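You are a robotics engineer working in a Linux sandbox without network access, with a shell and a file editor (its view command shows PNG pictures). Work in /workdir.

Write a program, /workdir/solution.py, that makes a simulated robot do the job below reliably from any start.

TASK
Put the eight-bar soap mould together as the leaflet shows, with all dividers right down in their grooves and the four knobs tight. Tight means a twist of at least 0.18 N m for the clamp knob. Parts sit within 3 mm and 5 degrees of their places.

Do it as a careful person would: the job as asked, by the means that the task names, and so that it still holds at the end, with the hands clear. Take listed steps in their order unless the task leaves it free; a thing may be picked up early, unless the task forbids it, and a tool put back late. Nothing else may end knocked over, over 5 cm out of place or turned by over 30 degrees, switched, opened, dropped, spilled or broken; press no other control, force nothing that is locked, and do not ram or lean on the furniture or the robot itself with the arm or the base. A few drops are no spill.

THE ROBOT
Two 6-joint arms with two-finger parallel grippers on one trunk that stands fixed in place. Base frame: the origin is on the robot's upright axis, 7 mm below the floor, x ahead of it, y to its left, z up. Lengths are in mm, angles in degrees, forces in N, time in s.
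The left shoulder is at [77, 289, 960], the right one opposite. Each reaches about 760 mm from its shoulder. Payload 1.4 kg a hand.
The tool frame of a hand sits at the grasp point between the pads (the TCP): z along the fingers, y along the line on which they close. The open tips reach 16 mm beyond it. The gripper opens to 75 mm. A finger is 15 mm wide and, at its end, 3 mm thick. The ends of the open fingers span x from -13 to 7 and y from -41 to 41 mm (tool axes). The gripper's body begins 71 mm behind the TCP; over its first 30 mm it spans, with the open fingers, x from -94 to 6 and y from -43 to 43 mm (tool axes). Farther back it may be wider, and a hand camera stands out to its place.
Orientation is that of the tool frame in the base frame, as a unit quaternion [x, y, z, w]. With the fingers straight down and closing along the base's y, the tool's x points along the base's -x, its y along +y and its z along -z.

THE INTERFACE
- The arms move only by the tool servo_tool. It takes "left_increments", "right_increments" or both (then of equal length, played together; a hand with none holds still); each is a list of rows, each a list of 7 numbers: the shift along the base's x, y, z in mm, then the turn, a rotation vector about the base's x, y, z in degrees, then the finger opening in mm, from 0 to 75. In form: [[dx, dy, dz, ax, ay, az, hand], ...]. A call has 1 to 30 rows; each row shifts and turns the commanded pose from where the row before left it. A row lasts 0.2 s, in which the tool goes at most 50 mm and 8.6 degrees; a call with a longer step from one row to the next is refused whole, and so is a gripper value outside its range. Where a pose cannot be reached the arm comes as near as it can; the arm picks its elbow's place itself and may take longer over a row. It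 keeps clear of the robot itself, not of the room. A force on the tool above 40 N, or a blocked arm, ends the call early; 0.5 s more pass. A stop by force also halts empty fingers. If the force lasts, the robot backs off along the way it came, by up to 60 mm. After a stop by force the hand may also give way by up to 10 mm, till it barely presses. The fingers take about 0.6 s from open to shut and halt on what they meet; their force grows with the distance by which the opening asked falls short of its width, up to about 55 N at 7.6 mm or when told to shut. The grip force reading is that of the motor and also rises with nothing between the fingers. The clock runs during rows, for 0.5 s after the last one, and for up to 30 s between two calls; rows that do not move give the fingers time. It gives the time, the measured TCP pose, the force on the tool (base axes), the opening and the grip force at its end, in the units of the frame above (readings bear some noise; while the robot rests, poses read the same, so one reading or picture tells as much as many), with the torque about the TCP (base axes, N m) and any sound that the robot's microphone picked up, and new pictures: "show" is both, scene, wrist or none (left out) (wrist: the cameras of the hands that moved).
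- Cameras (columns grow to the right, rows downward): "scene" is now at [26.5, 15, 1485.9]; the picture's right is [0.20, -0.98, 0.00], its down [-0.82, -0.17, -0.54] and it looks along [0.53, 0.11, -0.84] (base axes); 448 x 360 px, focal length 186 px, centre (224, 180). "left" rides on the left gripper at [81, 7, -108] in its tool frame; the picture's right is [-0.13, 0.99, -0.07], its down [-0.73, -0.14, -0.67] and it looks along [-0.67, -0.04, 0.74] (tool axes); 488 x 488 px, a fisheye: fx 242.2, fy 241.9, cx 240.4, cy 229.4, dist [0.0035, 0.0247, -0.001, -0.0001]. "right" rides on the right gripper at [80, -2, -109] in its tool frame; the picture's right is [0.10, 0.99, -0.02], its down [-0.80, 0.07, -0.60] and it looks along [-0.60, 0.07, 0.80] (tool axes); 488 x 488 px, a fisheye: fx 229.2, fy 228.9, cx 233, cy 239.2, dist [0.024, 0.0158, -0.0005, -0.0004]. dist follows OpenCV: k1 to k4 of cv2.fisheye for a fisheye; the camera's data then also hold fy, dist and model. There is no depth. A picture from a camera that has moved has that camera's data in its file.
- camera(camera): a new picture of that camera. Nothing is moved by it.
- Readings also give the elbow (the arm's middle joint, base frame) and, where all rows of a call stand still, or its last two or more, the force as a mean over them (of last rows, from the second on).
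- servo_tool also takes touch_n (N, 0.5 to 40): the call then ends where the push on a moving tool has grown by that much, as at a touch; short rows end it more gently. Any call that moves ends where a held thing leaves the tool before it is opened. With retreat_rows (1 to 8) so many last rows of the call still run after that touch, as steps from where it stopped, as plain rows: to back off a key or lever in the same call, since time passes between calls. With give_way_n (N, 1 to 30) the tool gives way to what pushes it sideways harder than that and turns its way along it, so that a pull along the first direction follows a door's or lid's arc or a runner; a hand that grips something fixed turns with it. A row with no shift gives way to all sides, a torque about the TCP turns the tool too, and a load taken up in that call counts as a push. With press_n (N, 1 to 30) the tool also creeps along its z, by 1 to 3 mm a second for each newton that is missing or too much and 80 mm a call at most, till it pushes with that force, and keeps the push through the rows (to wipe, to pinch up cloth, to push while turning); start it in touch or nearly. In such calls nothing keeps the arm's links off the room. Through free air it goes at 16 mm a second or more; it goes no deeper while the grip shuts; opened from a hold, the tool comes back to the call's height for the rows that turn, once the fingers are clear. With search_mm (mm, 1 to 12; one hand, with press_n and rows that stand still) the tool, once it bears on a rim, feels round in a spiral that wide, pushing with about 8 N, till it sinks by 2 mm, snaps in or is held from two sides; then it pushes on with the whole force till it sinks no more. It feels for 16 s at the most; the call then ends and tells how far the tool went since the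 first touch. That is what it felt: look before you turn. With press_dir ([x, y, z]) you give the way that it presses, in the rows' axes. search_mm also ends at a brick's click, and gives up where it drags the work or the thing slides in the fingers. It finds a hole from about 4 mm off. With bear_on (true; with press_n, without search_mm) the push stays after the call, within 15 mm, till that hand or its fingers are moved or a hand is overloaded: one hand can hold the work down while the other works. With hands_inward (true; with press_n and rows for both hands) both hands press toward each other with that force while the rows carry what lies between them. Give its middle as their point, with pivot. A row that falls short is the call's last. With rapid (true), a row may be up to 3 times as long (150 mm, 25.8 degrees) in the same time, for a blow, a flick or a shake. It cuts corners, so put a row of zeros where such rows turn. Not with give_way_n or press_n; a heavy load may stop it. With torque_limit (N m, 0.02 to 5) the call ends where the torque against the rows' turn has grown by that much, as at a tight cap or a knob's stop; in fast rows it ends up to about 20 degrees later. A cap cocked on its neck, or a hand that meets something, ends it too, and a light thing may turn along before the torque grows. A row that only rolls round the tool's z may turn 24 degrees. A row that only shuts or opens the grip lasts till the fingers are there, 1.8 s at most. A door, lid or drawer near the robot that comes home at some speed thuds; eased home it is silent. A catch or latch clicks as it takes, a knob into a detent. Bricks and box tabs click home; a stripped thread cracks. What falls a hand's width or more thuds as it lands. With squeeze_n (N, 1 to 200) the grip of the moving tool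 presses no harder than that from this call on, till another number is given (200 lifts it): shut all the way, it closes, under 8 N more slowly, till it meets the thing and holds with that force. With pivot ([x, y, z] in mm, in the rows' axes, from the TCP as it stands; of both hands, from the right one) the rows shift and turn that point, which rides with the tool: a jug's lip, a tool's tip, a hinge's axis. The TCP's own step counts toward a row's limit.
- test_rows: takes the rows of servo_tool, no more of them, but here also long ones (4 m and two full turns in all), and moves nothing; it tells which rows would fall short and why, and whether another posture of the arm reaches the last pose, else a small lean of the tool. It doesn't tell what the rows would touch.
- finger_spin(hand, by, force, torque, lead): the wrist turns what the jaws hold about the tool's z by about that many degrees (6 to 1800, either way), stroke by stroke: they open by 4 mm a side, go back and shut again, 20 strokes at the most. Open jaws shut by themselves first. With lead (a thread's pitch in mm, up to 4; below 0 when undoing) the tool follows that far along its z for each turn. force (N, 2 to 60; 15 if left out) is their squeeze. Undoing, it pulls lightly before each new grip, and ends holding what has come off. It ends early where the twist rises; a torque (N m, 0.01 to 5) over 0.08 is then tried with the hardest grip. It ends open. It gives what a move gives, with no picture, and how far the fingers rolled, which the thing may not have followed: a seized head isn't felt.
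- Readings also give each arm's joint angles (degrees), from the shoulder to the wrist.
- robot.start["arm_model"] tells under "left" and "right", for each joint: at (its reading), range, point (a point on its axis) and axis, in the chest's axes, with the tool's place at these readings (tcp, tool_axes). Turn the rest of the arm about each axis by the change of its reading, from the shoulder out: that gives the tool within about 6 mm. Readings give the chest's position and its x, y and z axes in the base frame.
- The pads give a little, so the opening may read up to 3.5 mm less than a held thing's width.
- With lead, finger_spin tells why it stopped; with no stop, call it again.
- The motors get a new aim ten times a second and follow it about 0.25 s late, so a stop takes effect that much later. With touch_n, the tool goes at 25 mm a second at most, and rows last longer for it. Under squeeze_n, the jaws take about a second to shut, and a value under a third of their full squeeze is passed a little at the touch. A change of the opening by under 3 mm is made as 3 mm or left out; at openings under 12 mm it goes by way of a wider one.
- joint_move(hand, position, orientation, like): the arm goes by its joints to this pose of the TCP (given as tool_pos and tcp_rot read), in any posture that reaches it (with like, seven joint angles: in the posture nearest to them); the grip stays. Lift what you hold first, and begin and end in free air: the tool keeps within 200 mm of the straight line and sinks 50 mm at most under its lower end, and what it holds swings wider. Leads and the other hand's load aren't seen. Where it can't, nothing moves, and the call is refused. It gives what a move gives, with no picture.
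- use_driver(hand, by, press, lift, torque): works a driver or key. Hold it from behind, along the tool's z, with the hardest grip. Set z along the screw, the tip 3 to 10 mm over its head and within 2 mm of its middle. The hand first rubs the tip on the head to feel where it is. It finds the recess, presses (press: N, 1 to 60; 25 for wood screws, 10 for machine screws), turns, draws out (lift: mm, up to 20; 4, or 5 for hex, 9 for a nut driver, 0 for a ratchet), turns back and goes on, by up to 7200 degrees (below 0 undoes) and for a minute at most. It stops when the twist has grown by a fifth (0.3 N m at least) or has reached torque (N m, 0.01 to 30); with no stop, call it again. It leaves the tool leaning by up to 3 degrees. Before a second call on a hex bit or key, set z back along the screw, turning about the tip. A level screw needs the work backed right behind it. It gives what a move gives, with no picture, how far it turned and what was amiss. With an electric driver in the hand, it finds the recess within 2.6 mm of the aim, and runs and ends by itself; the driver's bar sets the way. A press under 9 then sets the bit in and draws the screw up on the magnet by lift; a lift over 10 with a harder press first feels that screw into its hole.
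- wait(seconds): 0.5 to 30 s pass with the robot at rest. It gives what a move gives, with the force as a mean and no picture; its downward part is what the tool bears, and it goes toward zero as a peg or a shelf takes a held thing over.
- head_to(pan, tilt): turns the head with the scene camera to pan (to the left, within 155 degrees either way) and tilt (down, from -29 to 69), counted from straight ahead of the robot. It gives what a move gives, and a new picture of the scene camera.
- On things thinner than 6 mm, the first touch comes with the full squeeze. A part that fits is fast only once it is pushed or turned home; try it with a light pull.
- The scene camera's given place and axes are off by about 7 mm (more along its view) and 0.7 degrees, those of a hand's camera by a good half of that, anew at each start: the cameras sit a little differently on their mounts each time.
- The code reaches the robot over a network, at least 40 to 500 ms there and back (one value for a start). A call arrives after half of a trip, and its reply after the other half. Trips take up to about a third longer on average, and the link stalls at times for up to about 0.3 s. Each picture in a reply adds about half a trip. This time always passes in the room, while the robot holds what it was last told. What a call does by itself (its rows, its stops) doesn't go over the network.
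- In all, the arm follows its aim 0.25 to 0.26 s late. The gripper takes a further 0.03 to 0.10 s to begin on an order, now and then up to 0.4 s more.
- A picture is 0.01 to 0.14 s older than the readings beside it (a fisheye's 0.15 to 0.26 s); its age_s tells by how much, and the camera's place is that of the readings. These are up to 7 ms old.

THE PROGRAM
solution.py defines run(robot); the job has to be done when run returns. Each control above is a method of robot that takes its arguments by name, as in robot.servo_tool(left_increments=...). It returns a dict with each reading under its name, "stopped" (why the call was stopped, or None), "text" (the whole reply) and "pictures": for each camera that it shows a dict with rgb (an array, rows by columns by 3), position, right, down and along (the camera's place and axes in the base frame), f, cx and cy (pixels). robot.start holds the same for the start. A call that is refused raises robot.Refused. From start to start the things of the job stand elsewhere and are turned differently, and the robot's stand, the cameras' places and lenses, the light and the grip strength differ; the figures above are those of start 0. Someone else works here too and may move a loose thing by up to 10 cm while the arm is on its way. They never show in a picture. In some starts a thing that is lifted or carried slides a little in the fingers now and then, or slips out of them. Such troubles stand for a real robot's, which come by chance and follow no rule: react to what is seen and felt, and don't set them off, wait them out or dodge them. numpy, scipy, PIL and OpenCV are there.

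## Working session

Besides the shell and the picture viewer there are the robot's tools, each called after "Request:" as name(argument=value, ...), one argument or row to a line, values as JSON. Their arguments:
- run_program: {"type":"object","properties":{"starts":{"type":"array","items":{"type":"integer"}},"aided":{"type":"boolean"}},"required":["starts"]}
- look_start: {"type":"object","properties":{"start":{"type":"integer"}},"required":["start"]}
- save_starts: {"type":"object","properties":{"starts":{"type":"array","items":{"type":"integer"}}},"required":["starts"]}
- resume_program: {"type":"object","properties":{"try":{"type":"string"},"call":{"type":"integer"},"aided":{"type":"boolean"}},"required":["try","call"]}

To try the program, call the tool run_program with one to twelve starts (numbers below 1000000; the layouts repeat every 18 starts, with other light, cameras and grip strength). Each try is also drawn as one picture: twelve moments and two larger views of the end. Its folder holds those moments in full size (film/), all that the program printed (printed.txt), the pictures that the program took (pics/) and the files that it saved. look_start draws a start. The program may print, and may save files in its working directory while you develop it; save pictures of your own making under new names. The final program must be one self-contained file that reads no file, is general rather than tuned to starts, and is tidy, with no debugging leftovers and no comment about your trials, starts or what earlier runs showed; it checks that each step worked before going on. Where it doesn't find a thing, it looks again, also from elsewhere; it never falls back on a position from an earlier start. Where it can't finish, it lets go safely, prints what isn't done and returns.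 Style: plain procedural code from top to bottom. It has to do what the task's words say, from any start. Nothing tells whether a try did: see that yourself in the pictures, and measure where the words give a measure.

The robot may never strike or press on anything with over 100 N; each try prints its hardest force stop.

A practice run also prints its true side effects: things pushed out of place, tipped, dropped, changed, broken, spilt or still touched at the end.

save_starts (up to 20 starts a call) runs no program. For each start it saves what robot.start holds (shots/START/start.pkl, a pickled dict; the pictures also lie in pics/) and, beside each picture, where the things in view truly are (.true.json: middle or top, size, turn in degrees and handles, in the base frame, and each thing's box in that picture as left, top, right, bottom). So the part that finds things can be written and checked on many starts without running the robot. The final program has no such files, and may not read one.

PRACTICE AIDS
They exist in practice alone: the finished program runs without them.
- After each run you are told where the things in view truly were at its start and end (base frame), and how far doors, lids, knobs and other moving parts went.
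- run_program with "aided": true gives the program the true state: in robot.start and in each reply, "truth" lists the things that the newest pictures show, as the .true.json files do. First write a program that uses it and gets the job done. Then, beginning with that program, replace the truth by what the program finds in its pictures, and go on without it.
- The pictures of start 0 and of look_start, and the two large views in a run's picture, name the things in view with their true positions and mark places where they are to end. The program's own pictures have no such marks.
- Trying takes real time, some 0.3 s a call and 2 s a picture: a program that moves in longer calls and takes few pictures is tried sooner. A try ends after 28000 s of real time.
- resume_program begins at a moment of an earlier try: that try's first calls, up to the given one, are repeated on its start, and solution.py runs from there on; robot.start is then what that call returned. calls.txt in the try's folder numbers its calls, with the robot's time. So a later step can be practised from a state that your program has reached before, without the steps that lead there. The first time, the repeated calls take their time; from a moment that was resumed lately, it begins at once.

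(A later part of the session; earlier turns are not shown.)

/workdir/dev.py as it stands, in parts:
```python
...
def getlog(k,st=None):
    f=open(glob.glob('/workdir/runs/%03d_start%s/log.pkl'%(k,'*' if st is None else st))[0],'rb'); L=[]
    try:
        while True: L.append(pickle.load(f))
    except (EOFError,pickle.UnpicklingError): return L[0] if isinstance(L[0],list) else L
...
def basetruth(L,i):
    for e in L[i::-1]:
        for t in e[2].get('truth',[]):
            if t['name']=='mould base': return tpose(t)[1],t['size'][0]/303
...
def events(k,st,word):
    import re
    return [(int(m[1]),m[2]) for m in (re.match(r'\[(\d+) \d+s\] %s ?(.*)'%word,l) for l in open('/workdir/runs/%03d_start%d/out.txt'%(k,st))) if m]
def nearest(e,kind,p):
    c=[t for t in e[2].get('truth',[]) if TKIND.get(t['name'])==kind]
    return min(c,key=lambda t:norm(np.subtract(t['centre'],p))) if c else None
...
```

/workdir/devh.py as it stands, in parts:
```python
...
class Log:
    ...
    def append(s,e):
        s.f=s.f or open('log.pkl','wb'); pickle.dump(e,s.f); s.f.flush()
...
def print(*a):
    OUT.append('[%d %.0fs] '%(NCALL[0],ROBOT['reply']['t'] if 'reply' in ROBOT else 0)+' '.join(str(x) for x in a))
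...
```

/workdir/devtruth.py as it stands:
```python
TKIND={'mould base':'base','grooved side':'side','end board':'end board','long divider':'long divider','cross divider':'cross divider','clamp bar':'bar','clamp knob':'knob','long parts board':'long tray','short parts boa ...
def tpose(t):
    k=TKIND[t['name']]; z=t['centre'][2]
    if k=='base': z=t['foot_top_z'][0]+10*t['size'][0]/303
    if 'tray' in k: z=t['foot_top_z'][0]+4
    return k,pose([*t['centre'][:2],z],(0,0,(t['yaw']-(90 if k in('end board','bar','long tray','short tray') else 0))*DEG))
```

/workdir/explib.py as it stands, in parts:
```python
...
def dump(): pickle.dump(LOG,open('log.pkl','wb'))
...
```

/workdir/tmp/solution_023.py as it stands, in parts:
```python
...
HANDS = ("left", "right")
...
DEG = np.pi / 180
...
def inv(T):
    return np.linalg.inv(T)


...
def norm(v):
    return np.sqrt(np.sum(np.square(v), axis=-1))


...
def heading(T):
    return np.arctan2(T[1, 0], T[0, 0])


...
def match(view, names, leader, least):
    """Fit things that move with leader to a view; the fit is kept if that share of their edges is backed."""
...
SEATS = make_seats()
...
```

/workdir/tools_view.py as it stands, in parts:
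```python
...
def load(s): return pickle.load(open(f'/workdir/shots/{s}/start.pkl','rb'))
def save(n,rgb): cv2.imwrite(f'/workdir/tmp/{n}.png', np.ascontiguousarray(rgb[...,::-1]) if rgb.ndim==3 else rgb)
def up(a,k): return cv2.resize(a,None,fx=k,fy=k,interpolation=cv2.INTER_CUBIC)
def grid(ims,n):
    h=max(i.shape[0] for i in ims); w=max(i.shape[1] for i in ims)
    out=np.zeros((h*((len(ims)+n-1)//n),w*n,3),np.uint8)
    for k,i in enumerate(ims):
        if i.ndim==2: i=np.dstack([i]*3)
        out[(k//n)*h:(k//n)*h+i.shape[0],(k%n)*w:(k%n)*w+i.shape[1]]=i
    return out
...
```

View /workdir/tmp/a.png

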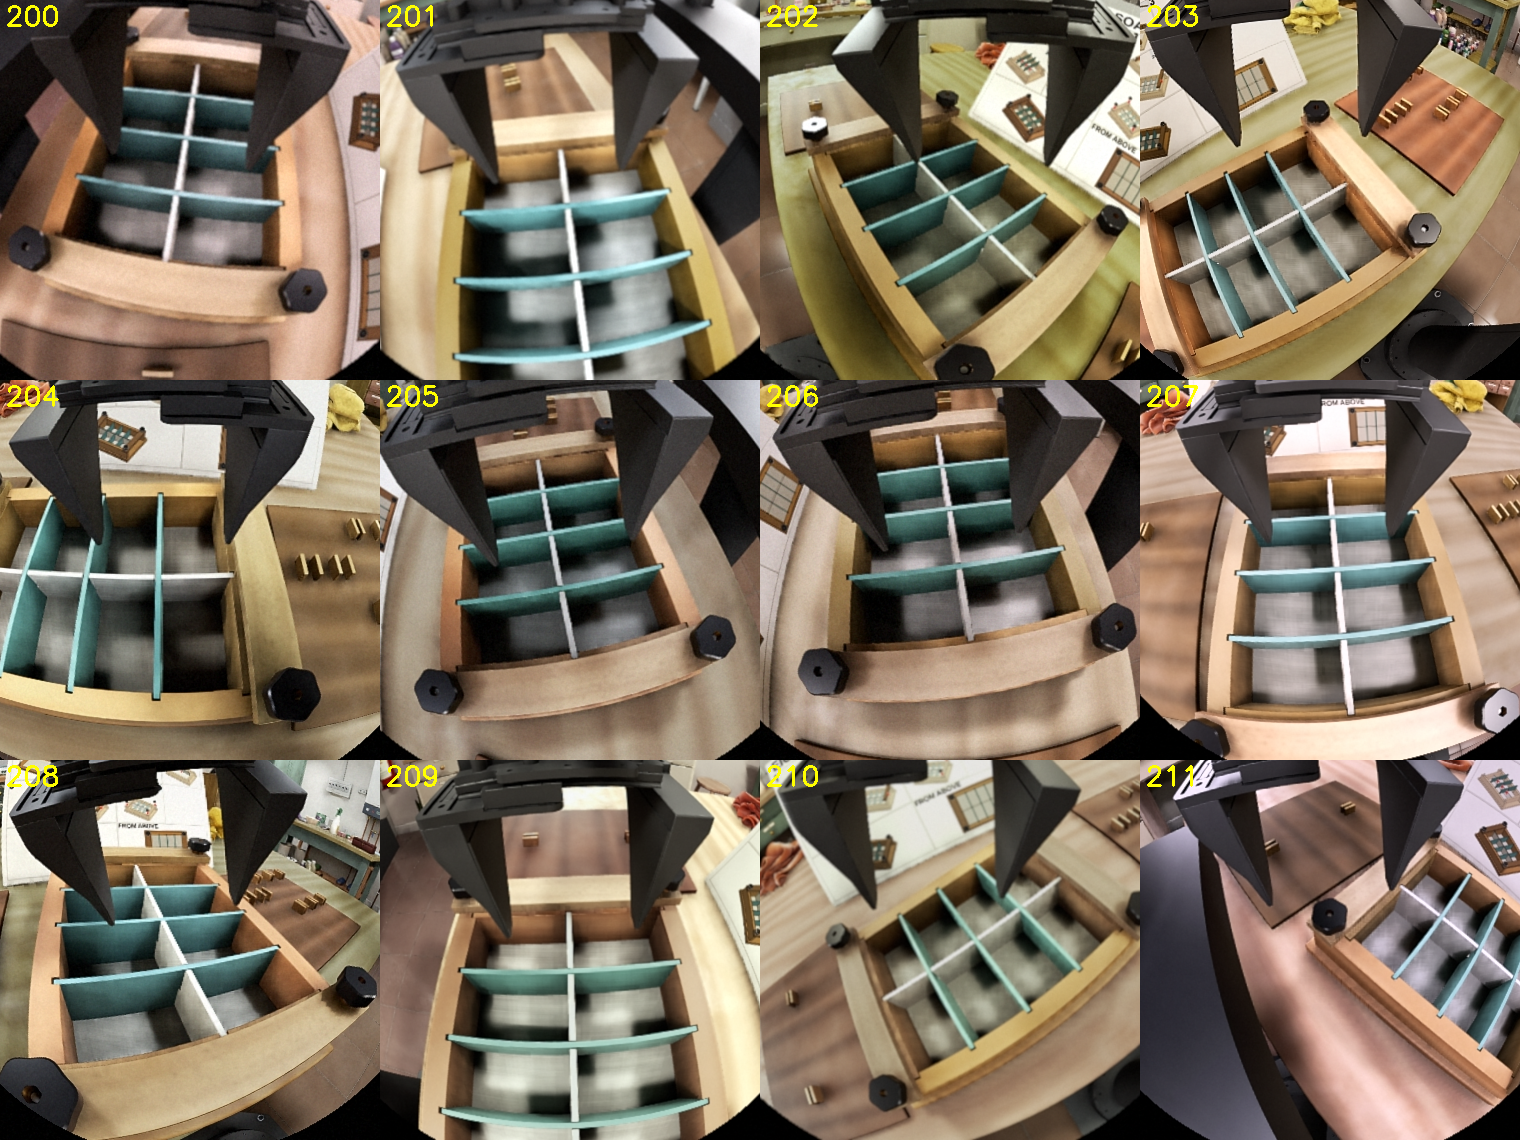

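Request:
run_program(
  starts=[212,213,214,215,216,217],
)

```text
start 212: the program ran to its end; ended at 2947 s after 1060 calls; force stops 0; side effects: none; picture: runs/024_start212/film.png
truly, at the start (base frame, mm): mould base middle [470.0, 133.0, 781.0], turned -109.0 degrees; grooved side middle [427.0, 404.0, 767.0], turned 173.0 degrees; clamp bar middle [477.0, 546.0, 750.0], turned -111.0 degrees; grooved side middle [439.0, 354.0, 767.0], turned 169.0 degrees; clamp bar middle [464.0, 479.0, 750.0], turned 79.0 degrees; long divider middle [456.0, 438.0, 767.0], turned 169.0 degrees; end board middle [516.0, -115.0, 767.0], turned 85.0 degrees; end board middle [512.0, -157.0, 767.0], turned 85.0 degrees; cross divider middle [508.0, -199.0, 767.0], turned 175.0 degrees; cross divider middle [496.0, -252.0, 767.0], turned 176.0 degrees; cross divider middle [501.0, -284.0, 767.0], turned 175.0 degrees; clamp knob middle [403.0, -94.0, 754.0], turned 92.0 degrees; clamp knob middle [373.0, -163.0, 754.0], turned -154.0 degrees; clamp knob middle [343.0, -213.0, 749.0], turned -59.0 degrees; clamp knob middle [373.0, -250.0, 754.0], turned -174.0 degrees; short parts board middle [479.0, -196.0, 749.0], turned -95.0 degrees
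truly, at the end (base frame, mm): mould base middle [437.0, 135.0, 781.0], turned -107.0 degrees; grooved side middle [352.0, 161.0, 779.0], turned -107.0 degrees; clamp bar middle [474.0, 256.0, 806.0], turned -107.0 degrees; grooved side middle [522.0, 110.0, 779.0], turned 73.0 degrees; clamp bar middle [399.0, 15.0, 806.0], turned 73.0 degrees; long divider middle [437.0, 135.0, 779.0], turned -107.0 degrees; end board middle [470.0, 241.0, 779.0], turned -107.0 degrees; end board middle [404.0, 30.0, 779.0], turned 73.0 degrees; cross divider middle [437.0, 135.0, 779.0], turned -17.0 degrees; cross divider middle [453.0, 187.0, 779.0], turned -17.0 degrees; cross divider middle [421.0, 84.0, 779.0], turned 163.0 degrees; clamp knob middle [315.0, 41.0, 820.0], turned -97.0 degrees; clamp knob middle [390.0, 281.0, 820.0], turned 88.0 degrees; clamp knob middle [558.0, 229.0, 820.0], turned -54.0 degrees; clamp knob middle [484.0, -11.0, 820.0], turned -63.0 degrees; long parts board middle [456.0, 439.0, 749.0], turned -101.0 degrees
Trouble: the cross divider is not where it was
Trouble: the fingers did not close on the cross divider 3
Trouble: the fingers did not get round the knob 4
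Trouble: the fingers did not get round the knob 4

start 213: the program ran to its end; ended at 2475 s after 989 calls; force stops 0; side effects: none; picture: runs/024_start213/film.png
truly, at the start (base frame, mm): mould base middle [507.0, 205.0, 791.0], turned 173.0 degrees; grooved side middle [434.0, 531.0, 778.0], turned -174.0 degrees; clamp bar middle [388.0, 666.0, 761.0], turned -83.0 degrees; grooved side middle [449.0, 480.0, 778.0], turned -178.0 degrees; clamp bar middle [421.0, 601.0, 761.0], turned 96.0 degrees; long divider middle [445.0, 567.0, 777.0], turned -173.0 degrees; end board middle [581.0, 37.0, 778.0], turned 91.0 degrees; end board middle [577.0, -24.0, 778.0], turned 90.0 degrees; cross divider middle [582.0, -46.0, 777.0], turned -179.0 degrees; cross divider middle [565.0, -67.0, 777.0], turned -179.0 degrees; cross divider middle [583.0, -129.0, 777.0], turned -179.0 degrees; clamp knob middle [440.0, 47.0, 765.0], turned 20.0 degrees; clamp knob middle [438.0, -4.0, 765.0], turned 90.0 degrees; clamp knob middle [453.0, -69.0, 765.0], turned -65.0 degrees; clamp knob middle [441.0, -146.0, 765.0], turned 139.0 degrees; long parts board middle [445.0, 568.0, 760.0], turned -83.0 degrees
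truly, at the end (base frame, mm): mould base middle [452.0, 223.0, 791.0], turned -173.0 degrees; grooved side middle [464.0, 138.0, 789.0], turned 7.0 degrees; clamp bar middle [575.0, 238.0, 816.0], turned -173.0 degrees; grooved side middle [442.0, 309.0, 789.0], turned -173.0 degrees; clamp bar middle [330.0, 208.0, 816.0], turned 7.0 degrees; long divider middle [453.0, 224.0, 789.0], turned -173.0 degrees; end board middle [346.0, 211.0, 789.0], turned 7.0 degrees; end board middle [560.0, 237.0, 789.0], turned -173.0 degrees; cross divider middle [453.0, 224.0, 789.0], turned 97.0 degrees; cross divider middle [505.0, 230.0, 789.0], turned 97.0 degrees; cross divider middle [401.0, 218.0, 789.0], turned -83.0 degrees; clamp knob middle [320.0, 294.0, 829.0], turned -88.0 degrees; clamp knob middle [341.0, 123.0, 829.0], turned -89.0 degrees; clamp knob middle [563.0, 324.0, 829.0], turned -68.0 degrees; clamp knob middle [585.0, 153.0, 832.0], turned -137.0 degrees; long parts board middle [445.0, 568.0, 760.0], turned -83.0 degrees

start 214: the program ran to its end; ended at 2454 s after 1002 calls; force stops 0; side effects: none; picture: runs/024_start214/film.png
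truly, at the start (base frame, mm): mould base middle [477.0, 84.0, 782.0], turned 173.0 degrees; grooved side middle [506.0, 397.0, 768.0], turned -171.0 degrees; clamp bar middle [510.0, 531.0, 750.0], turned 93.0 degrees; grooved side middle [502.0, 347.0, 768.0], turned -170.0 degrees; clamp bar middle [512.0, 478.0, 750.0], turned 96.0 degrees; long divider middle [514.0, 434.0, 767.0], turned -168.0 degrees; end board middle [505.0, -109.0, 768.0], turned 82.0 degrees; end board middle [499.0, -153.0, 768.0], turned 82.0 degrees; cross divider middle [490.0, -178.0, 767.0], turned 169.0 degrees; cross divider middle [488.0, -260.0, 767.0], turned 165.0 degrees; cross divider middle [478.0, -301.0, 767.0], turned 175.0 degrees; clamp knob middle [377.0, -66.0, 754.0], turned 172.0 degrees; clamp knob middle [383.0, -128.0, 754.0], turned -38.0 degrees; clamp knob middle [343.0, -214.0, 754.0], turned -178.0 degrees; clamp knob middle [357.0, -272.0, 754.0], turned 101.0 degrees; long parts board middle [514.0, 435.0, 748.0], turned -87.0 degrees
truly, at the end (base frame, mm): mould base middle [478.0, 83.0, 782.0], turned 165.0 degrees; grooved side middle [453.0, -7.0, 780.0], turned -15.0 degrees; clamp bar middle [604.0, 47.0, 808.0], turned 165.0 degrees; grooved side middle [502.0, 172.0, 780.0], turned 165.0 degrees; clamp bar middle [351.0, 117.0, 808.0], turned -15.0 degrees; long divider middle [478.0, 83.0, 780.0], turned 165.0 degrees; end board middle [367.0, 114.0, 780.0], turned -15.0 degrees; end board middle [590.0, 53.0, 780.0], turned 165.0 degrees; cross divider middle [478.0, 83.0, 780.0], turned -105.0 degrees; cross divider middle [424.0, 98.0, 780.0], turned -105.0 degrees; cross divider middle [532.0, 69.0, 780.0], turned -105.0 degrees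; clamp knob middle [376.0, 206.0, 823.0], turned 41.0 degrees; clamp knob middle [327.0, 29.0, 823.0], turned 43.0 degrees; clamp knob middle [629.0, 137.0, 823.0], turned -63.0 degrees; clamp knob middle [581.0, -41.0, 823.0], turned 169.0 degrees; long parts board middle [514.0, 435.0, 748.0], turned -87.0 degrees

start 215: the program ran to its end; ended at 2261 s after 983 calls; force stops 0; side effects: none; picture: runs/024_start215/film.png
truly, at the start (base frame, mm): mould base middle [540.0, 152.0, 781.0], turned -81.0 degrees; grooved side middle [455.0, 459.0, 769.0], turned -180.0 degrees; clamp bar middle [465.0, 591.0, 752.0], turned 90.0 degrees; grooved side middle [453.0, 415.0, 769.0], turned -179.0 degrees; clamp bar middle [477.0, 536.0, 752.0], turned 96.0 degrees; long divider middle [472.0, 490.0, 768.0], turned 179.0 degrees; end board middle [509.0, -51.0, 769.0], turned 105.0 degrees; end board middle [519.0, -90.0, 769.0], turned 105.0 degrees; cross divider middle [520.0, -115.0, 768.0], turned -164.0 degrees; cross divider middle [539.0, -168.0, 768.0], turned -165.0 degrees; cross divider middle [549.0, -207.0, 768.0], turned -165.0 degrees; clamp knob middle [374.0, -67.0, 756.0], turned -156.0 degrees; clamp knob middle [407.0, -154.0, 756.0], turned -52.0 degrees; clamp knob middle [423.0, -203.0, 756.0], turned -119.0 degrees; clamp knob middle [396.0, -223.0, 752.0], turned 169.0 degrees; long parts board middle [465.0, 504.0, 751.0], turned -90.0 degrees
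truly, at the end (base frame, mm): mould base middle [477.0, 181.0, 781.0], turned -85.0 degrees; grooved side middle [394.0, 174.0, 780.0], turned -85.0 degrees; clamp bar middle [467.0, 300.0, 806.0], turned 95.0 degrees; grooved side middle [561.0, 189.0, 780.0], turned 95.0 degrees; clamp bar middle [488.0, 62.0, 806.0], turned 95.0 degrees; long divider middle [478.0, 182.0, 779.0], turned 95.0 degrees; end board middle [488.0, 77.0, 780.0], turned 95.0 degrees; end board middle [468.0, 285.0, 780.0], turned -85.0 degrees; cross divider middle [483.0, 131.0, 779.0], turned -175.0 degrees; cross divider middle [478.0, 181.0, 779.0], turned 6.0 degrees; cross divider middle [473.0, 232.0, 779.0], turned 5.0 degrees; clamp knob middle [405.0, 55.0, 819.0], turned 59.0 degrees; clamp knob middle [549.0, 307.0, 819.0], turned -93.0 degrees; clamp knob middle [571.0, 70.0, 819.0], turned -171.0 degrees; clamp knob middle [384.0, 292.0, 819.0], turned -146.0 degrees; long parts board middle [465.0, 504.0, 751.0], turned -90.0 degrees
Trouble: the cross divider 3 slipped out of the fingers

start 216: the program ran to its end; ended at 2054 s after 903 calls; force stops 0; side effects: none; picture: runs/024_start216/film.png
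truly, at the start (base frame, mm): mould base middle [423.0, 66.0, 791.0], turned -88.0 degrees; grooved side middle [404.0, 344.0, 777.0], turned -162.0 degrees; clamp bar middle [396.0, 487.0, 760.0], turned -73.0 degrees; grooved side middle [418.0, 302.0, 777.0], turned -162.0 degrees; clamp bar middle [377.0, 426.0, 760.0], turned -77.0 degrees; long divider middle [391.0, 385.0, 777.0], turned -162.0 degrees; end board middle [476.0, -158.0, 777.0], turned 98.0 degrees; end board middle [482.0, -201.0, 777.0], turned 98.0 degrees; cross divider middle [490.0, -259.0, 777.0], turned -175.0 degrees; cross divider middle [495.0, -287.0, 777.0], turned -172.0 degrees; cross divider middle [488.0, -318.0, 777.0], turned -169.0 degrees; clamp knob middle [308.0, -156.0, 757.0], turned 25.0 degrees; clamp knob middle [369.0, -229.0, 764.0], turned -92.0 degrees; clamp knob middle [373.0, -281.0, 764.0], turned 162.0 degrees; clamp knob middle [357.0, -353.0, 764.0], turned -157.0 degrees; long parts board middle [390.0, 386.0, 759.0], turned -72.0 degrees
truly, at the end (base frame, mm): mould base middle [422.0, 66.0, 791.0], turned -88.0 degrees; grooved side middle [512.0, 70.0, 789.0], turned 92.0 degrees; clamp bar middle [426.0, -62.0, 817.0], turned -88.0 degrees; grooved side middle [331.0, 63.0, 789.0], turned -88.0 degrees; clamp bar middle [418.0, 195.0, 817.0], turned -88.0 degrees; long divider middle [422.0, 67.0, 789.0], turned 92.0 degrees; end board middle [418.0, 180.0, 790.0], turned -88.0 degrees; end board middle [426.0, -47.0, 790.0], turned 92.0 degrees; cross divider middle [420.0, 121.0, 789.0], turned -178.0 degrees; cross divider middle [422.0, 67.0, 789.0], turned -178.0 degrees; cross divider middle [424.0, 12.0, 789.0], turned -178.0 degrees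; clamp knob middle [336.0, -65.0, 831.0], turned -130.0 degrees; clamp knob middle [516.0, -59.0, 831.0], turned 11.0 degrees; clamp knob middle [328.0, 191.0, 831.0], turned -71.0 degrees; clamp knob middle [507.0, 197.0, 831.0], turned 76.0 degrees; long parts board middle [390.0, 386.0, 759.0], turned -72.0 degrees
Trouble: the knob is not where it was

start 217: the program ran to its end; ended at 2027 s after 868 calls; force stops 0; side effects: none; picture: runs/024_start217/film.png
truly, at the start (base frame, mm): mould base middle [430.0, 41.0, 787.0], turned 76.0 degrees; grooved side middle [566.0, 286.0, 774.0], turned -1.0 degrees; clamp bar middle [538.0, 446.0, 757.0], turned 97.0 degrees; grooved side middle [529.0, 243.0, 774.0], turned -179.0 degrees; clamp bar middle [520.0, 375.0, 757.0], turned 90.0 degrees; long divider middle [536.0, 337.0, 774.0], turned 178.0 degrees; end board middle [504.0, -187.0, 774.0], turned 80.0 degrees; end board middle [497.0, -228.0, 774.0], turned -101.0 degrees; cross divider middle [467.0, -261.0, 774.0], turned 154.0 degrees; cross divider middle [483.0, -311.0, 774.0], turned 170.0 degrees; cross divider middle [487.0, -338.0, 774.0], turned 169.0 degrees; clamp knob middle [376.0, -161.0, 761.0], turned 126.0 degrees; clamp knob middle [352.0, -195.0, 761.0], turned -55.0 degrees; clamp knob middle [359.0, -283.0, 761.0], turned 73.0 degrees; clamp knob middle [266.0, -326.0, 753.0], turned -42.0 degrees; short parts board middle [461.0, -264.0, 756.0], turned -100.0 degrees
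truly, at the end (base frame, mm): mould base middle [429.0, 42.0, 787.0], turned 77.0 degrees; grooved side middle [344.0, 62.0, 786.0], turned -103.0 degrees; clamp bar middle [400.0, -78.0, 813.0], turned 77.0 degrees; grooved side middle [514.0, 22.0, 786.0], turned 77.0 degrees; clamp bar middle [458.0, 163.0, 813.0], turned 77.0 degrees; long divider middle [429.0, 42.0, 785.0], turned 77.0 degrees; end board middle [404.0, -65.0, 786.0], turned 77.0 degrees; end board middle [454.0, 148.0, 786.0], turned -103.0 degrees; cross divider middle [417.0, -9.0, 785.0], turned 167.0 degrees; cross divider middle [441.0, 93.0, 785.0], turned 167.0 degrees; cross divider middle [429.0, 42.0, 786.0], turned 167.0 degrees; clamp knob middle [316.0, -59.0, 826.0], turned 112.0 degrees; clamp knob middle [485.0, -99.0, 826.0], turned 160.0 degrees; clamp knob middle [373.0, 183.0, 826.0], turned -27.0 degrees; clamp knob middle [542.0, 143.0, 826.0], turned -31.0 degrees; short parts board middle [462.0, -263.0, 756.0], turned -99.0 degrees
```

```bash
cd /workdir; cat > t213.py <<'E'
from dev import *
import json
d='runs/024_start213/'
C={int(l.split()[0]):l.split() for l in open(d+'calls.txt') if l[0].isdigit()}
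fs=sorted(glob.glob(d+'pics/*.json'),key=lambda f:int(os.path.basename(f).split('_')[0]))
for f in fs:
    n=int(os.path.basename(f).split('_')[0])
    if n>560:
        j=json.load(open(f)); p=np.array(j['position'])+135*np.array(j['along'])
        print(os.path.basename(f)[:-8],np.round(p).astype(int).tolist(),end='; ')
E
python t213.py
```

```text
562_l [338, 203, 838]; 565_ri [270, 81, 946]; 568_l [337, 202, 824]; 573_l [337, 204, 880]; 575_l [389, 679, 853]; 577_l [384, 680, 800]; 584_l [386, 680, 835]; 586_l [583, 231, 897]; 588_ri [473, 148, 1005]; 592_l [583, 234, 856]; 595_l [583, 234, 848]; 597_ri [447, 158, 980]; 600_l [583, 234, 838]; 602_ri [488, 151, 947]; 605_l [582, 235, 829]; 610_l [583, 237, 888]; 611_l [583, 237, 888]; 613_l [511, 219, 860]; 619_l [508, 221, 873]; 621_l [439, 47, 846]; 623_l [439, 47, 798]; 629_l [441, 47, 833]; 631_l [327, 293, 900]; 634_l [328, 292, 858]; 644_l [321, 301, 875]; 649_l [317, 292, 845]; 669_l [317, 290, 842]; 690_l [319, 289, 840]; 696_l [321, 299, 839]; 706_l [318, 298, 883]; 708_l [516, 223, 906]; 710_l [506, 247, 859]; 718_l [507, 247, 874]; 720_l [506, 218, 858]; 727_l [506, 222, 874]; 729_l [507, 242, 879]; 730_l [507, 242, 879]; 732_l [454, 240, 860]; 738_l [455, 242, 873]; 740_l [434, -5, 849]; 742_l [434, -5, 800]; 747_l [435, -3, 833]; 749_l [345, 114, 899]; 752_l [345, 115, 857]; 761_l [345, 124, 876]; 766_l [333, 117, 844]; 787_l [334, 116, 841]; 808_l [333, 115, 838]; 823_l [334, 122, 883]; 824_l [334, 122, 883]; 826_l [412, 212, 899]; 828_l [403, 209, 857]; 837_l [404, 209, 872]; 839_l [402, 216, 857]; 848_l [402, 213, 871]; 850_l [459, -86, 855]; 852_l [452, -80, 800]; 858_l [456, -75, 834]; 861_l [568, 328, 898]; 864_l [572, 326, 860]; 873_l [565, 326, 877]; 878_l [559, 323, 840]; 897_l [559, 323, 837];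 914_l [559, 323, 839]; 928_l [568, 327, 885]; 929_l [568, 327, 885]; 931_l [420, 217, 864]; 933_l [401, 213, 858]; 939_l [401, 217, 870]; 941_l [398, 204, 900]; 943_l [402, 215, 858]; 949_l [402, 216, 871]; 951_l [424, 214, 845]; 955_l [443, -159, 858]; 957_l [444, -156, 805]; 962_l [443, -155, 832]; 964_l [589, 153, 896]; 967_l [591, 151, 856]; 977_l [586, 153, 878]; 983_l [578, 150, 842]; 1000_l [580, 150, 842]; 1017_l [579, 149, 841]; 1037_l [580, 152, 890]; 1038_l [580, 152, 890]; 1039_l [580, 152, 890]; 1041_l [531, 237, 877]; 1043_l [508, 228, 861]; 1052_l [511, 230, 878]; 1053_l [511, 230, 878]; 1054_l [511, 230, 878]; 
```

```bash
cd /workdir && cat > t213.py <<'E'
from dev import *
d='runs/024_start213/'
ims=[]
for n in (964,967,977,983,1000,1017,1037,1039,873,878,914,928):
    im=up(np.ascontiguousarray(cv2.imread(d+'pics/%d_left.png'%n)[130:310,150:330,::-1][::-1,::-1]),2.1).copy(); cv2.putText(im,str(n),(5,25),0,.9,(255,255,0),2); ims.append(im)
save('a',grid(ims,4))
C=[l.split() for l in open(d+'calls.txt') if l[0].isdigit()]
print(' '.join('%s:%s'%(b[0],'CAM' if b[3]=='camera' else '%.1f'%(float(b[1])-float(a[1]))) for a,b in zip(C[795:],C[796:])))
E
python t213.py
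```

```text
797:CAM 798:3.0 799:3.0 800:CAM 801:7.3 802:2.6 803:2.1 804:1.2 805:2.1 806:2.2 807:1.3 808:3.9 809:CAM 810:2.2 811:2.4 812:1.1 813:2.5 814:CAM 815:3.7 816:5.7 817:1.3 818:3.8 819:2.6 820:6.2 821:2.1 822:3.8 823:2.9 824:2.4 825:4.1 826:1.8 827:3.7 828:2.2 829:6.2 830:1.7 831:3.8 832:CAM 833:4.0 834:6.2 835:2.2 836:3.7 837:2.2 838:6.6 839:2.1 840:3.8 841:2.5 842:6.7 843:2.1 844:3.8 845:2.5 846:5.7 847:2.2 848:3.7 849:CAM 850:2.7 851:5.7 852:1.8 853:3.7 854:3.2 855:4.6 856:1.1 857:1.8 858:1.1 859:1.3 860:2.1 861:2.2 862:CAM 863:CAM 864:3.4 865:CAM 866:2.5 867:CAM 868:2.6 869:4.2 870:1.1 871:2.3 872:1.6 873:CAM 874:2.6 875:CAM 876:2.6 877:CAM 878:2.6 879:4.1 880:1.2 881:2.3 882:1.5 883:CAM 884:2.5 885:CAM 886:2.2 887:3.3 888:1.8 889:CAM 890:2.6 891:CAM 892:3.4 893:2.4 894:2.5 895:3.0 896:CAM 897:3.6 898:CAM 899:2.9 900:2.9 901:CAM 902:7.2 903:4.1 904:2.6 905:2.1 906:1.1 907:2.0 908:2.5 909:1.5 910:3.3 911:CAM 912:1.8 913:2.3 914:1.2 915:2.1 916:CAM 917:2.7 918:3.7 919:1.3 920:2.8 921:2.3 922:4.5 923:2.3 924:2.8 925:2.6 926:3.9 927:1.4 928:2.7 929:2.7 930:3.6 931:1.7 932:2.8 933:CAM 934:2.8 935:4.5 936:1.8 937:2.7 938:2.2 939:3.1 940:1.3 941:2.8 942:2.4 943:4.3 944:1.7 945:2.8 946:2.2 947:4.6 948:1.8 949:2.7 950:CAM 951:3.8 952:5.3 953:1.3 954:2.7 955:2.2 956:4.7 957:1.3 958:2.8 959:2.9 960:4.4 961:1.3 962:1.2 963:1.7 964:1.7 965:1.2 966:1.3 967:2.1 968:1.4 969:CAM 970:CAM 971:CAM 972:3.0 973:CAM 974:2.3 975:CAM 976:2.7 977:3.2 978:2.9 979:3.0 980:4.1 981:1.1 982:2.4 983:1.5 984:CAM 985:CAM 986:CAM 987:1.4 988:3.6 989:1.1
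```

View /workdir/tmp/a.png

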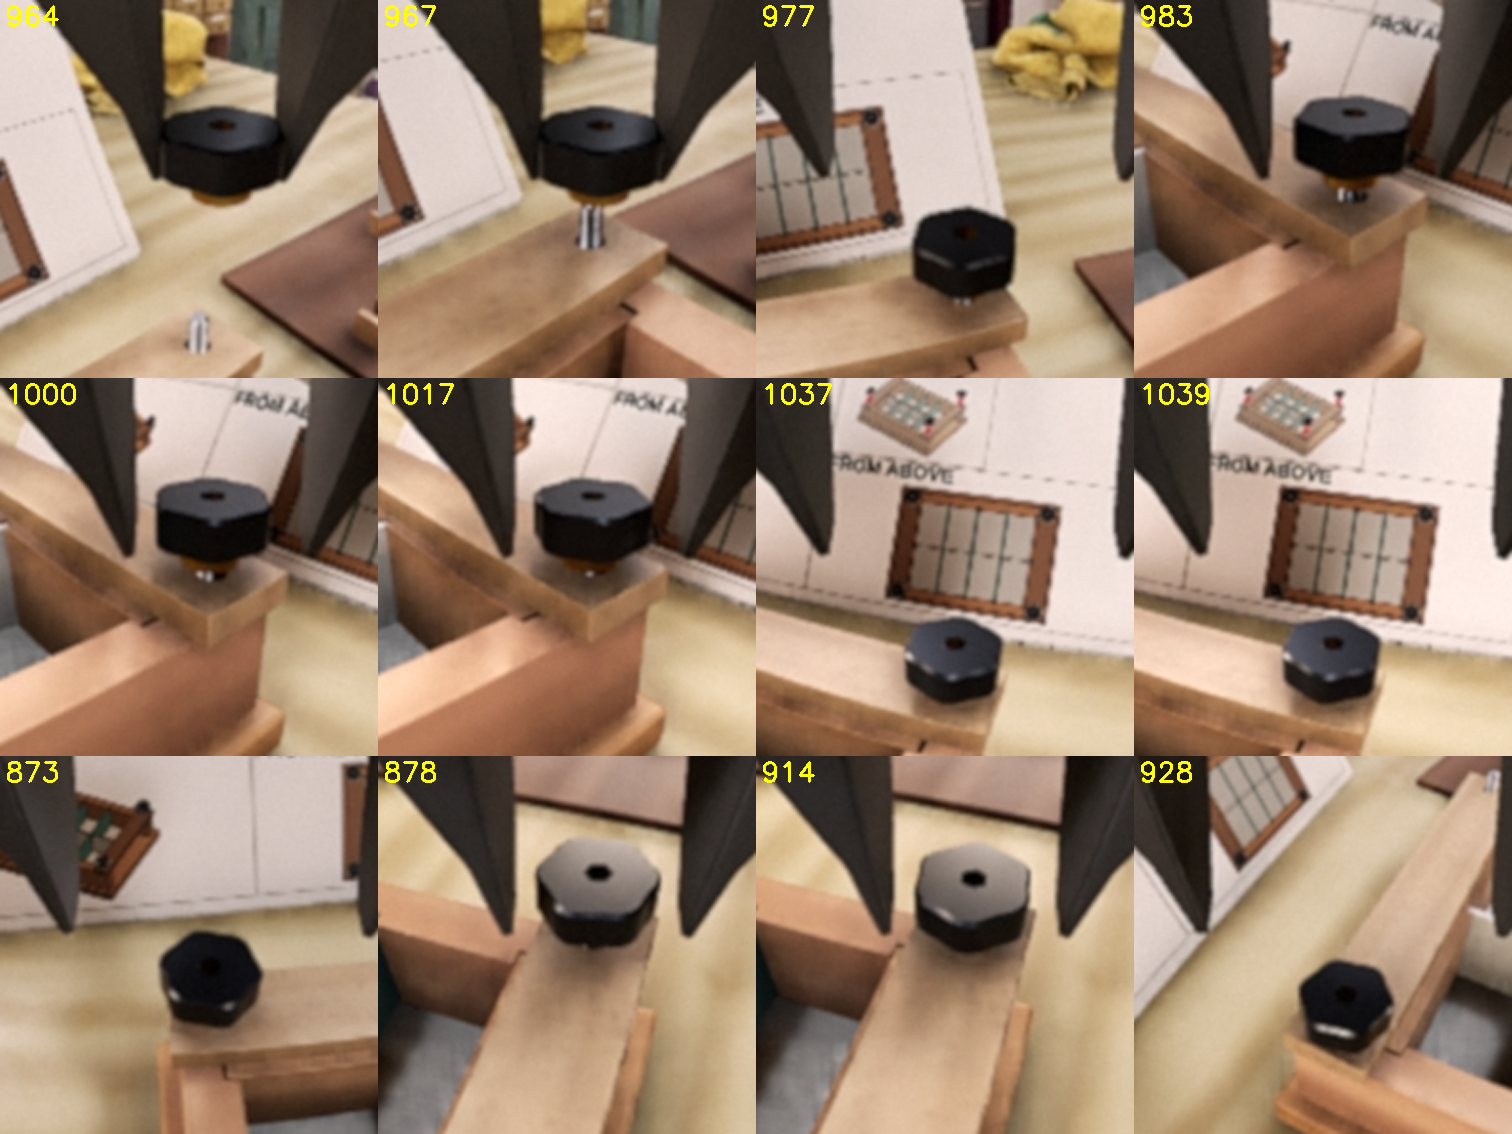

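```bash
cd /workdir && cat > solution.py <<'E'
import numpy as np
def show(tag,r):
    print(tag,r.get('stopped'),*[np.round(r['left_'+k],2).tolist() for k in ('tool_pos','force','wrist_torque','grip_width','grip_force','joint angles')],'REACH' if 'out of reach' in r['text'] else '')
def run(robot):
    show('start',robot.start)
    robot.camera(camera='left')
    for i in range(4):
        show('turn',robot.servo_tool(left_increments=[[0,0,0,0,0,-2.5,0]]*4+[[0]*7]))
        robot.camera(camera='left')
    show('open',robot.servo_tool(left_increments=[[0]*6+[42]]*3))
    robot.camera(camera='left')
E
cat t_tq.py
```

```text
import re,glob,sys,numpy as np
A=[]
for d in sorted(sum([glob.glob('runs/%03d_start*'%int(k)) for k in sys.argv[1:]],[])):
    K=[]
    for l in open(d+'/out.txt'):
        if '] tighten' in l: K.append([])
        m=re.search(r'stroke (\d+) (\[.*?\]) (\[.*?\]) ([\d.]+) ?(STOP)?',l)
        if m and K: K[-1].append((int(m[1]),eval(m[2])[2],bool(m[5])))
    for k in K:
        if len(k)<4: continue
        free=[t for n,t,s in k if n>6 and not s]; A.append((np.median(free),np.percentile(free,90),k[-1][1]))
A=np.array(A); np.set_printoptions(precision=3,suppress=True)
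print(len(A),'knobs; free median',np.percentile(A[:,0],[0,50,100]),'free p90',np.percentile(A[:,1],[0,50,95,100]),'final',np.percentile(A[:,2],[0,10,50,90,100]),'final-free90',np.sort(A[:,2]-A[:,1])[:8])
```

Request:
resume_program(
  try="024_start213",
  call=964,
  aided=true,
)

```text
start 213: the program ran to its end; ended at 2443 s after 11 calls; force stops 0; side effects: the hand isn't clear of bm side0; picture: runs/025_start213/film.png
truly, at the start (base frame, mm): mould base middle [507.0, 205.0, 791.0], turned 173.0 degrees; grooved side middle [434.0, 531.0, 778.0], turned -174.0 degrees; clamp bar middle [388.0, 666.0, 761.0], turned -83.0 degrees; grooved side middle [449.0, 480.0, 778.0], turned -178.0 degrees; clamp bar middle [421.0, 601.0, 761.0], turned 96.0 degrees; long divider middle [445.0, 567.0, 777.0], turned -173.0 degrees; end board middle [581.0, 37.0, 778.0], turned 91.0 degrees; end board middle [577.0, -24.0, 778.0], turned 90.0 degrees; cross divider middle [582.0, -46.0, 777.0], turned -179.0 degrees; cross divider middle [565.0, -67.0, 777.0], turned -179.0 degrees; cross divider middle [583.0, -129.0, 777.0], turned -179.0 degrees; clamp knob middle [440.0, 47.0, 765.0], turned 20.0 degrees; clamp knob middle [438.0, -4.0, 765.0], turned 90.0 degrees; clamp knob middle [453.0, -69.0, 765.0], turned -65.0 degrees; clamp knob middle [441.0, -146.0, 765.0], turned 139.0 degrees; long parts board middle [445.0, 568.0, 760.0], turned -83.0 degrees
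truly, at the end (base frame, mm): mould base middle [452.0, 223.0, 791.0], turned -173.0 degrees; grooved side middle [464.0, 138.0, 789.0], turned 7.0 degrees; clamp bar middle [575.0, 238.0, 816.0], turned -173.0 degrees; grooved side middle [442.0, 309.0, 789.0], turned -173.0 degrees; clamp bar middle [330.0, 208.0, 816.0], turned 7.0 degrees; long divider middle [453.0, 224.0, 789.0], turned -173.0 degrees; end board middle [560.0, 237.0, 789.0], turned -173.0 degrees; cross divider middle [453.0, 224.0, 789.0], turned 97.0 degrees; cross divider middle [505.0, 230.0, 790.0], turned 97.0 degrees; cross divider middle [401.0, 218.0, 789.0], turned -83.0 degrees; clamp knob middle [320.0, 294.0, 829.0], turned -88.0 degrees; clamp knob middle [341.0, 123.0, 829.0], turned -89.0 degrees; clamp knob middle [563.0, 324.0, 829.0], turned -68.0 degrees; clamp knob middle [585.0, 153.0, 831.0], turned -179.0 degrees; short parts board middle [553.0, -46.0, 760.0], turned -89.0 degrees; soap mould leaflet middle [776.0, 314.0, 881.0], turned -79.0 degrees
start None [575.7, 147.5, 840.3] [10.1, -5.7, 1.6] [0.15, 1.23, 0.77] 27.8 52.9 [19.1, 51.1, 0.0, 64.3, 41.2, 108.2, 40.5] 
turn None [575.0, 149.2, 840.7] [4.1, -4.3, 2.0] [0.06, 0.45, 0.41] 27.8 52.2 [18.3, 49.2, 0.0, 68.0, 36.7, 103.7, 29.5] 
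turn None [574.5, 150.7, 840.7] [2.3, -1.4, 0.4] [0.11, 0.17, 0.39] 27.8 52.3 [17.3, 48.1, 0.0, 70.2, 34.0, 98.8, 19.5] 
turn None [574.6, 152.6, 841.0] [0.4, -2.0, 2.0] [0.12, 0.05, 0.27] 27.8 52.3 [16.2, 47.5, 0.0, 71.3, 32.5, 93.2, 9.5] 
turn None [574.8, 154.9, 840.9] [-1.5, 0.0, 0.3] [0.25, 0.35, 0.12] 27.8 52.1 [15.2, 47.4, 0.0, 71.5, 32.3, 88.0, -0.8] 
open None [577.6, 151.9, 843.1] [-1.2, 0.5, 0.1] [0.01, 0.08, 0.07] 41.9 0.1 [15.0, 47.3, 0.0, 71.5, 31.5, 86.5, -1.2]
```

```bash
cd /workdir && cp tmp/solution_023.py solution.py && cat > t_tq2.py <<'E'
from dev import *
import re
OUT=[]
for d in sorted(sum([glob.glob('runs/%03d_start*'%int(k)) for k in sys.argv[1:]],[])):
    k,st=map(int,re.match(r'runs/(\d+)_start(\d+)',d).groups())
    ev=events(k,st,'tighten')
    if not ev: continue
    L=getlog(k,st)
    ends={}
    for e in L[-150:]:
        for t in e[2].get('truth',[]):
            if t['name']=='clamp knob' and t['centre'][2]>795: ends[tuple(np.round(np.array(t['centre'][:2])/60))]=t
    starts=[i for i,_ in ev]+[len(L)]
    for a,b in zip(starts,starts[1:]):
        idx=[i for i in range(a,b) if 'torque_limit' in L[i][1]]
        if not idx: continue
        h=[h for h in HANDS if h+'_increments' in L[idx[0]][1]][0]; rows=[]
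        last=max(i for i in range(idx[-1],min(b,idx[-1]+25)) if L[i][1].get('rapid'))
        for i in range(idx[0],last+1):
            n,kw,r=L[i][:3]
            if n!='servo_tool' or not kw.get('rapid') or kw[h+'_increments'][-1][6]>1: continue
            R0,R1=(Rotation.from_quat(x[h+'_tcp_rot']) for x in (L[i-1][2],r))
            rows.append((i,'torque_limit' in kw,bool(r['stopped']),np.sum(np.array(kw[h+'_increments'])[:,5]),(R1*R0.inv()).as_rotvec()[2]/DEG,r[h+'_wrist_torque'][2],norm(np.array(r[h+'_wrist_torque'][:2])),norm(np.array(r[h+'_force'])),r[h+'_grip_width']-L[i-1][2][h+'_grip_width'],np.arccos(-R1.as_matrix()[2,2])/DEG))
        p=np.array(L[last][2][h+'_tool_pos']); tr=[]
        for i in range(idx[0]-8,min(len(L),last+12)):
            t=nearest(L[i],'knob',p) if L[i][0]=='camera' else None
            if t and norm(t['centre']-p)<30:
                B,s=basetruth(L,i); tr.append((i,t['centre'][2]-B[2,3]-SEATS['knob'][0][2,3]*s,t['yaw']-heading(B)/DEG,heading(B)/DEG))
        OUT.append((k,st,h,np.array(rows),np.array(tr)))
pickle.dump(OUT,open('tmp/tq.pkl','wb')); print(len(OUT))
E
python t_tq2.py 20 21 22; cat > t_tq3.py <<'E'
import pickle,numpy as np,itertools
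np.set_printoptions(precision=2,suppress=True,linewidth=200)
O=pickle.load(open('tmp/tq.pkl','rb'))
for key,g in itertools.groupby(O,lambda o:o[:2]):
    g=list(g); print(key,' | '.join('h%.1f tz%.2f lat%.2f went%.0f/%.0f w%+.1f l%.0f'%(o[4][-1,1],o[3][-1,5],o[3][-1,6],-o[3][-1,4],-o[3][-1,3],o[3][-1,8],o[3][-1,9]) for o in g if len(o[4])))
E
python t_tq3.py
```

```text
130
(20, 40) h0.4 tz0.34 lat0.09 went10/10 w+0.0 l2 | h0.4 tz0.34 lat0.07 went7/11 w+0.0 l1 | h0.4 tz0.38 lat0.16 went6/11 w+0.0 l2 | h0.4 tz0.41 lat0.31 went7/10 w+0.0 l27
(20, 47) h0.5 tz0.45 lat0.16 went6/11 w+0.0 l2 | h0.5 tz0.43 lat0.12 went6/11 w+0.0 l1 | h0.5 tz0.34 lat0.80 went7/11 w+0.0 l11 | h0.5 tz0.36 lat0.56 went7/10 w+0.0 l10
(20, 48) h0.7 tz0.36 lat0.08 went8/12 w-0.1 l4 | h0.7 tz0.40 lat0.16 went9/10 w+0.0 l5 | h0.7 tz0.32 lat0.04 went7/10 w-0.2 l16
(20, 51) h0.6 tz0.44 lat0.45 went10/11 w+0.0 l1 | h0.6 tz0.32 lat0.17 went7/11 w+0.0 l1 | h0.6 tz0.35 lat0.01 went7/11 w+0.0 l12 | h0.6 tz0.46 lat0.12 went9/10 w+0.0 l30
(20, 56) h0.9 tz0.40 lat0.21 went7/11 w+0.0 l3 | h0.9 tz0.35 lat0.06 went7/11 w-0.3 l14 | h0.9 tz0.47 lat0.47 went10/10 w+0.0 l36 | h0.9 tz0.33 lat0.28 went7/11 w+0.0 l4
(20, 57) h0.8 tz0.41 lat0.19 went6/11 w+0.0 l2 | h0.8 tz0.39 lat0.22 went7/11 w+0.0 l2 | h0.8 tz0.35 lat0.15 went7/10 w+0.0 l18 | h0.8 tz0.49 lat0.27 went9/10 w-0.3 l2
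(20, 60) h0.6 tz0.38 lat0.21 went7/11 w+0.0 l3 | h0.6 tz0.39 lat0.13 went10/10 w+0.0 l11 | h0.6 tz0.35 lat0.12 went7/11 w+0.0 l1 | h0.6 tz0.45 lat0.15 went6/11 w-0.2 l10
(20, 61) h0.8 tz0.46 lat0.40 went8/11 w-0.2 l3 | h0.8 tz0.36 lat0.01 went9/10 w+0.0 l3 | h0.8 tz0.32 lat0.17 went7/11 w-0.2 l4 | h0.8 tz0.51 lat0.24 went9/10 w+0.0 l3
(20, 64) h0.9 tz0.35 lat0.23 went9/10 w+0.0 l2 | h0.9 tz0.32 lat0.13 went7/11 w+0.0 l2 | h0.9 tz0.38 lat0.03 went7/11 w+0.0 l8 | h0.9 tz0.47 lat0.25 went8/10 w+0.0 l29
(20, 71) h1.1 tz0.43 lat0.42 went9/10 w+0.0 l4 | h1.1 tz0.41 lat0.12 went9/10 w+0.0 l7 | h1.1 tz0.49 lat0.15 went9/10 w+0.0 l3 | h1.1 tz0.40 lat0.08 went10/10 w+0.0 l44
(21, 106) h1.1 tz0.39 lat0.55 went6/10 w+0.0 l4 | h1.1 tz0.41 lat0.05 went10/10 w+0.0 l5 | h1.1 tz0.38 lat0.11 went9/10 w+0.0 l44 | h1.1 tz0.35 lat0.05 went10/10 w-0.3 l37
(21, 48) h0.7 tz0.46 lat0.26 went9/10 w+0.0 l4 | h0.7 tz0.35 lat0.22 went8/11 w+0.0 l6 | h0.7 tz0.48 lat0.39 went10/10 w+0.0 l13 | h0.7 tz0.43 lat0.18 went9/10 w-0.5 l6
(21, 49) h0.7 tz0.35 lat0.23 went7/11 w+0.0 l1 | h0.7 tz0.32 lat0.21 went10/10 w+0.0 l1 | h0.7 tz0.35 lat0.13 went7/10 w+0.0 l1
(21, 50) h0.7 tz0.36 lat0.17 went9/10 w+0.0 l2 | h0.7 tz0.37 lat0.15 went7/11 w+0.0 l11 | h0.7 tz0.35 lat0.12 went7/11 w+0.0 l1 | h0.7 tz0.41 lat0.16 went9/10 w+0.3 l10
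(21, 54) h0.0 tz0.47 lat0.27 went7/11 w+0.0 l2 | h0.0 tz0.38 lat0.27 went7/11 w+0.0 l12 | h0.0 tz0.34 lat0.27 went6/11 w+0.0 l4 | h0.0 tz0.33 lat0.35 went7/11 w-0.2 l2
(21, 55) h0.8 tz0.41 lat0.19 went9/10 w+0.0 l1 | h0.8 tz0.39 lat0.17 went7/11 w+0.0 l1 | h0.8 tz0.45 lat0.42 went9/10 w+0.0 l1 | h0.8 tz0.42 lat0.68 went9/10 w+0.0 l11
(21, 58) h0.4 tz0.41 lat0.11 went9/10 w+0.0 l1 | h0.4 tz0.42 lat0.18 went9/10 w+0.0 l1 | h0.4 tz0.33 lat0.19 went10/10 w-0.6 l1 | h0.4 tz0.41 lat0.05 went7/10 w+0.0 l26
(21, 59) h1.9 tz0.35 lat0.14 went10/10 w+0.0 l3 | h0.9 tz0.40 lat0.22 went9/10 w+0.0 l1 | h0.9 tz0.37 lat0.22 went7/11 w+0.0 l15 | h0.9 tz0.39 lat0.12 went7/12 w-0.2 l2
(21, 62) h0.9 tz0.43 lat0.11 went9/10 w+0.0 l2 | h0.9 tz0.36 lat0.16 went10/11 w+0.0 l1 | h0.9 tz0.42 lat0.20 went9/10 w+0.0 l33 | h0.9 tz0.44 lat0.17 went7/11 w+0.0 l6
(21, 63) h1.0 tz0.39 lat0.24 went7/11 w+0.0 l2 | h1.0 tz0.42 lat0.67 went9/10 w+0.0 l2 | h1.0 tz0.44 lat0.10 went9/10 w+0.0 l37 | h1.0 tz0.42 lat0.25 went7/11 w+0.0 l12
(21, 70) h1.1 tz0.36 lat0.12 went7/11 w+0.0 l4 | h1.1 tz0.45 lat0.45 went6/11 w+0.0 l5 | h1.1 tz0.36 lat0.17 went7/10 w+0.0 l39 | h1.1 tz0.39 lat0.19 went7/9 w+0.0 l37
(21, 88) h1.1 tz0.39 lat0.24 went7/11 w+0.0 l4 | h1.1 tz0.39 lat0.03 went9/10 w+0.0 l5 | h1.1 tz0.34 lat0.36 went9/10 w-0.3 l43 | h1.1 tz0.39 lat0.23 went9/10 w+0.0 l37
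(22, 49) h0.7 tz0.42 lat0.21 went7/10 w+0.0 l1 | h0.7 tz0.32 lat0.06 went10/10 w+0.0 l1 | h0.7 tz0.32 lat0.21 went7/10 w+0.0 l1 | h0.7 tz0.43 lat0.46 went9/10 w+0.0 l1
(22, 65) h0.5 tz0.42 lat0.41 went6/11 w+0.3 l2 | h0.5 tz0.44 lat0.21 went6/11 w-0.3 l1 | h0.5 tz0.37 lat0.36 went7/10 w+0.0 l9 | h0.5 tz0.42 lat0.25 went8/11 w+0.0 l10
(22, 66) h0.7 tz0.33 lat0.65 went6/10 w+0.0 l4 | h0.7 tz0.44 lat0.38 went9/10 w+0.0 l5 | h0.7 tz0.40 lat0.06 went9/10 w+0.0 l5 | h0.7 tz0.44 lat0.38 went8/10 w+0.0 l23
(22, 67) h0.7 tz0.32 lat0.24 went9/10 w+0.0 l1 | h0.7 tz0.50 lat0.12 went9/10 w+0.0 l1 | h0.7 tz0.33 lat0.10 went7/11 w+0.0 l1 | h0.7 tz0.35 lat0.53 went9/10 w+0.0 l1
(22, 69) h0.6 tz0.47 lat0.41 went9/10 w+0.0 l2 | h0.6 tz0.43 lat0.11 went9/10 w+0.0 l1 | h0.6 tz0.37 lat0.19 went8/11 w+0.0 l12 | h0.6 tz0.39 lat0.11 went9/10 w+0.0 l35
(22, 74) h0.9 tz0.37 lat0.15 went10/10 w+0.0 l3 | h0.9 tz0.36 lat0.28 went7/11 w+0.0 l3 | h0.9 tz0.37 lat0.22 went9/10 w+0.0 l30 | h0.9 tz0.41 lat0.11 went9/10 w+0.0 l4
(22, 75) h0.8 tz0.40 lat0.17 went7/10 w+0.0 l1 | h0.8 tz0.35 lat0.61 went7/9 w+0.0 l21 | h0.8 tz0.37 lat0.47 went7/11 w+0.0 l1 | h0.8 tz0.42 lat0.36 went9/10 w+0.0 l1
(22, 78) h0.6 tz0.42 lat0.21 went9/10 w-0.1 l3 | h0.6 tz0.45 lat0.24 went9/10 w+0.0 l7 | h0.6 tz0.49 lat0.16 went9/10 w+0.0 l1 | h0.6 tz0.37 lat0.01 went7/11 w+0.0 l11
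(22, 81) h1.0 tz0.39 lat0.34 went8/11 w-0.2 l3 | h1.0 tz0.37 lat0.39 went7/11 w+0.0 l0 | h1.0 tz0.35 lat0.06 went8/10 w+0.0 l42 | h1.0 tz0.33 lat0.11 went8/11 w+0.0 l11
(22, 82) h0.9 tz0.37 lat0.28 went6/10 w+0.0 l2 | h0.9 tz0.35 lat0.15 went7/11 w-0.3 l2 | h0.9 tz0.40 lat0.44 went6/10 w+0.0 l8 | h0.9 tz0.46 lat0.09 went7/10 w+0.0 l29
(22, 89) h1.1 tz0.36 lat0.25 went10/10 w+0.0 l3 | h1.1 tz0.33 lat0.11 went8/11 w+0.0 l8 | h1.1 tz0.33 lat0.12 went8/11 w+0.0 l32 | h1.1 tz0.32 lat0.33 went7/11 w-0.2 l3
```

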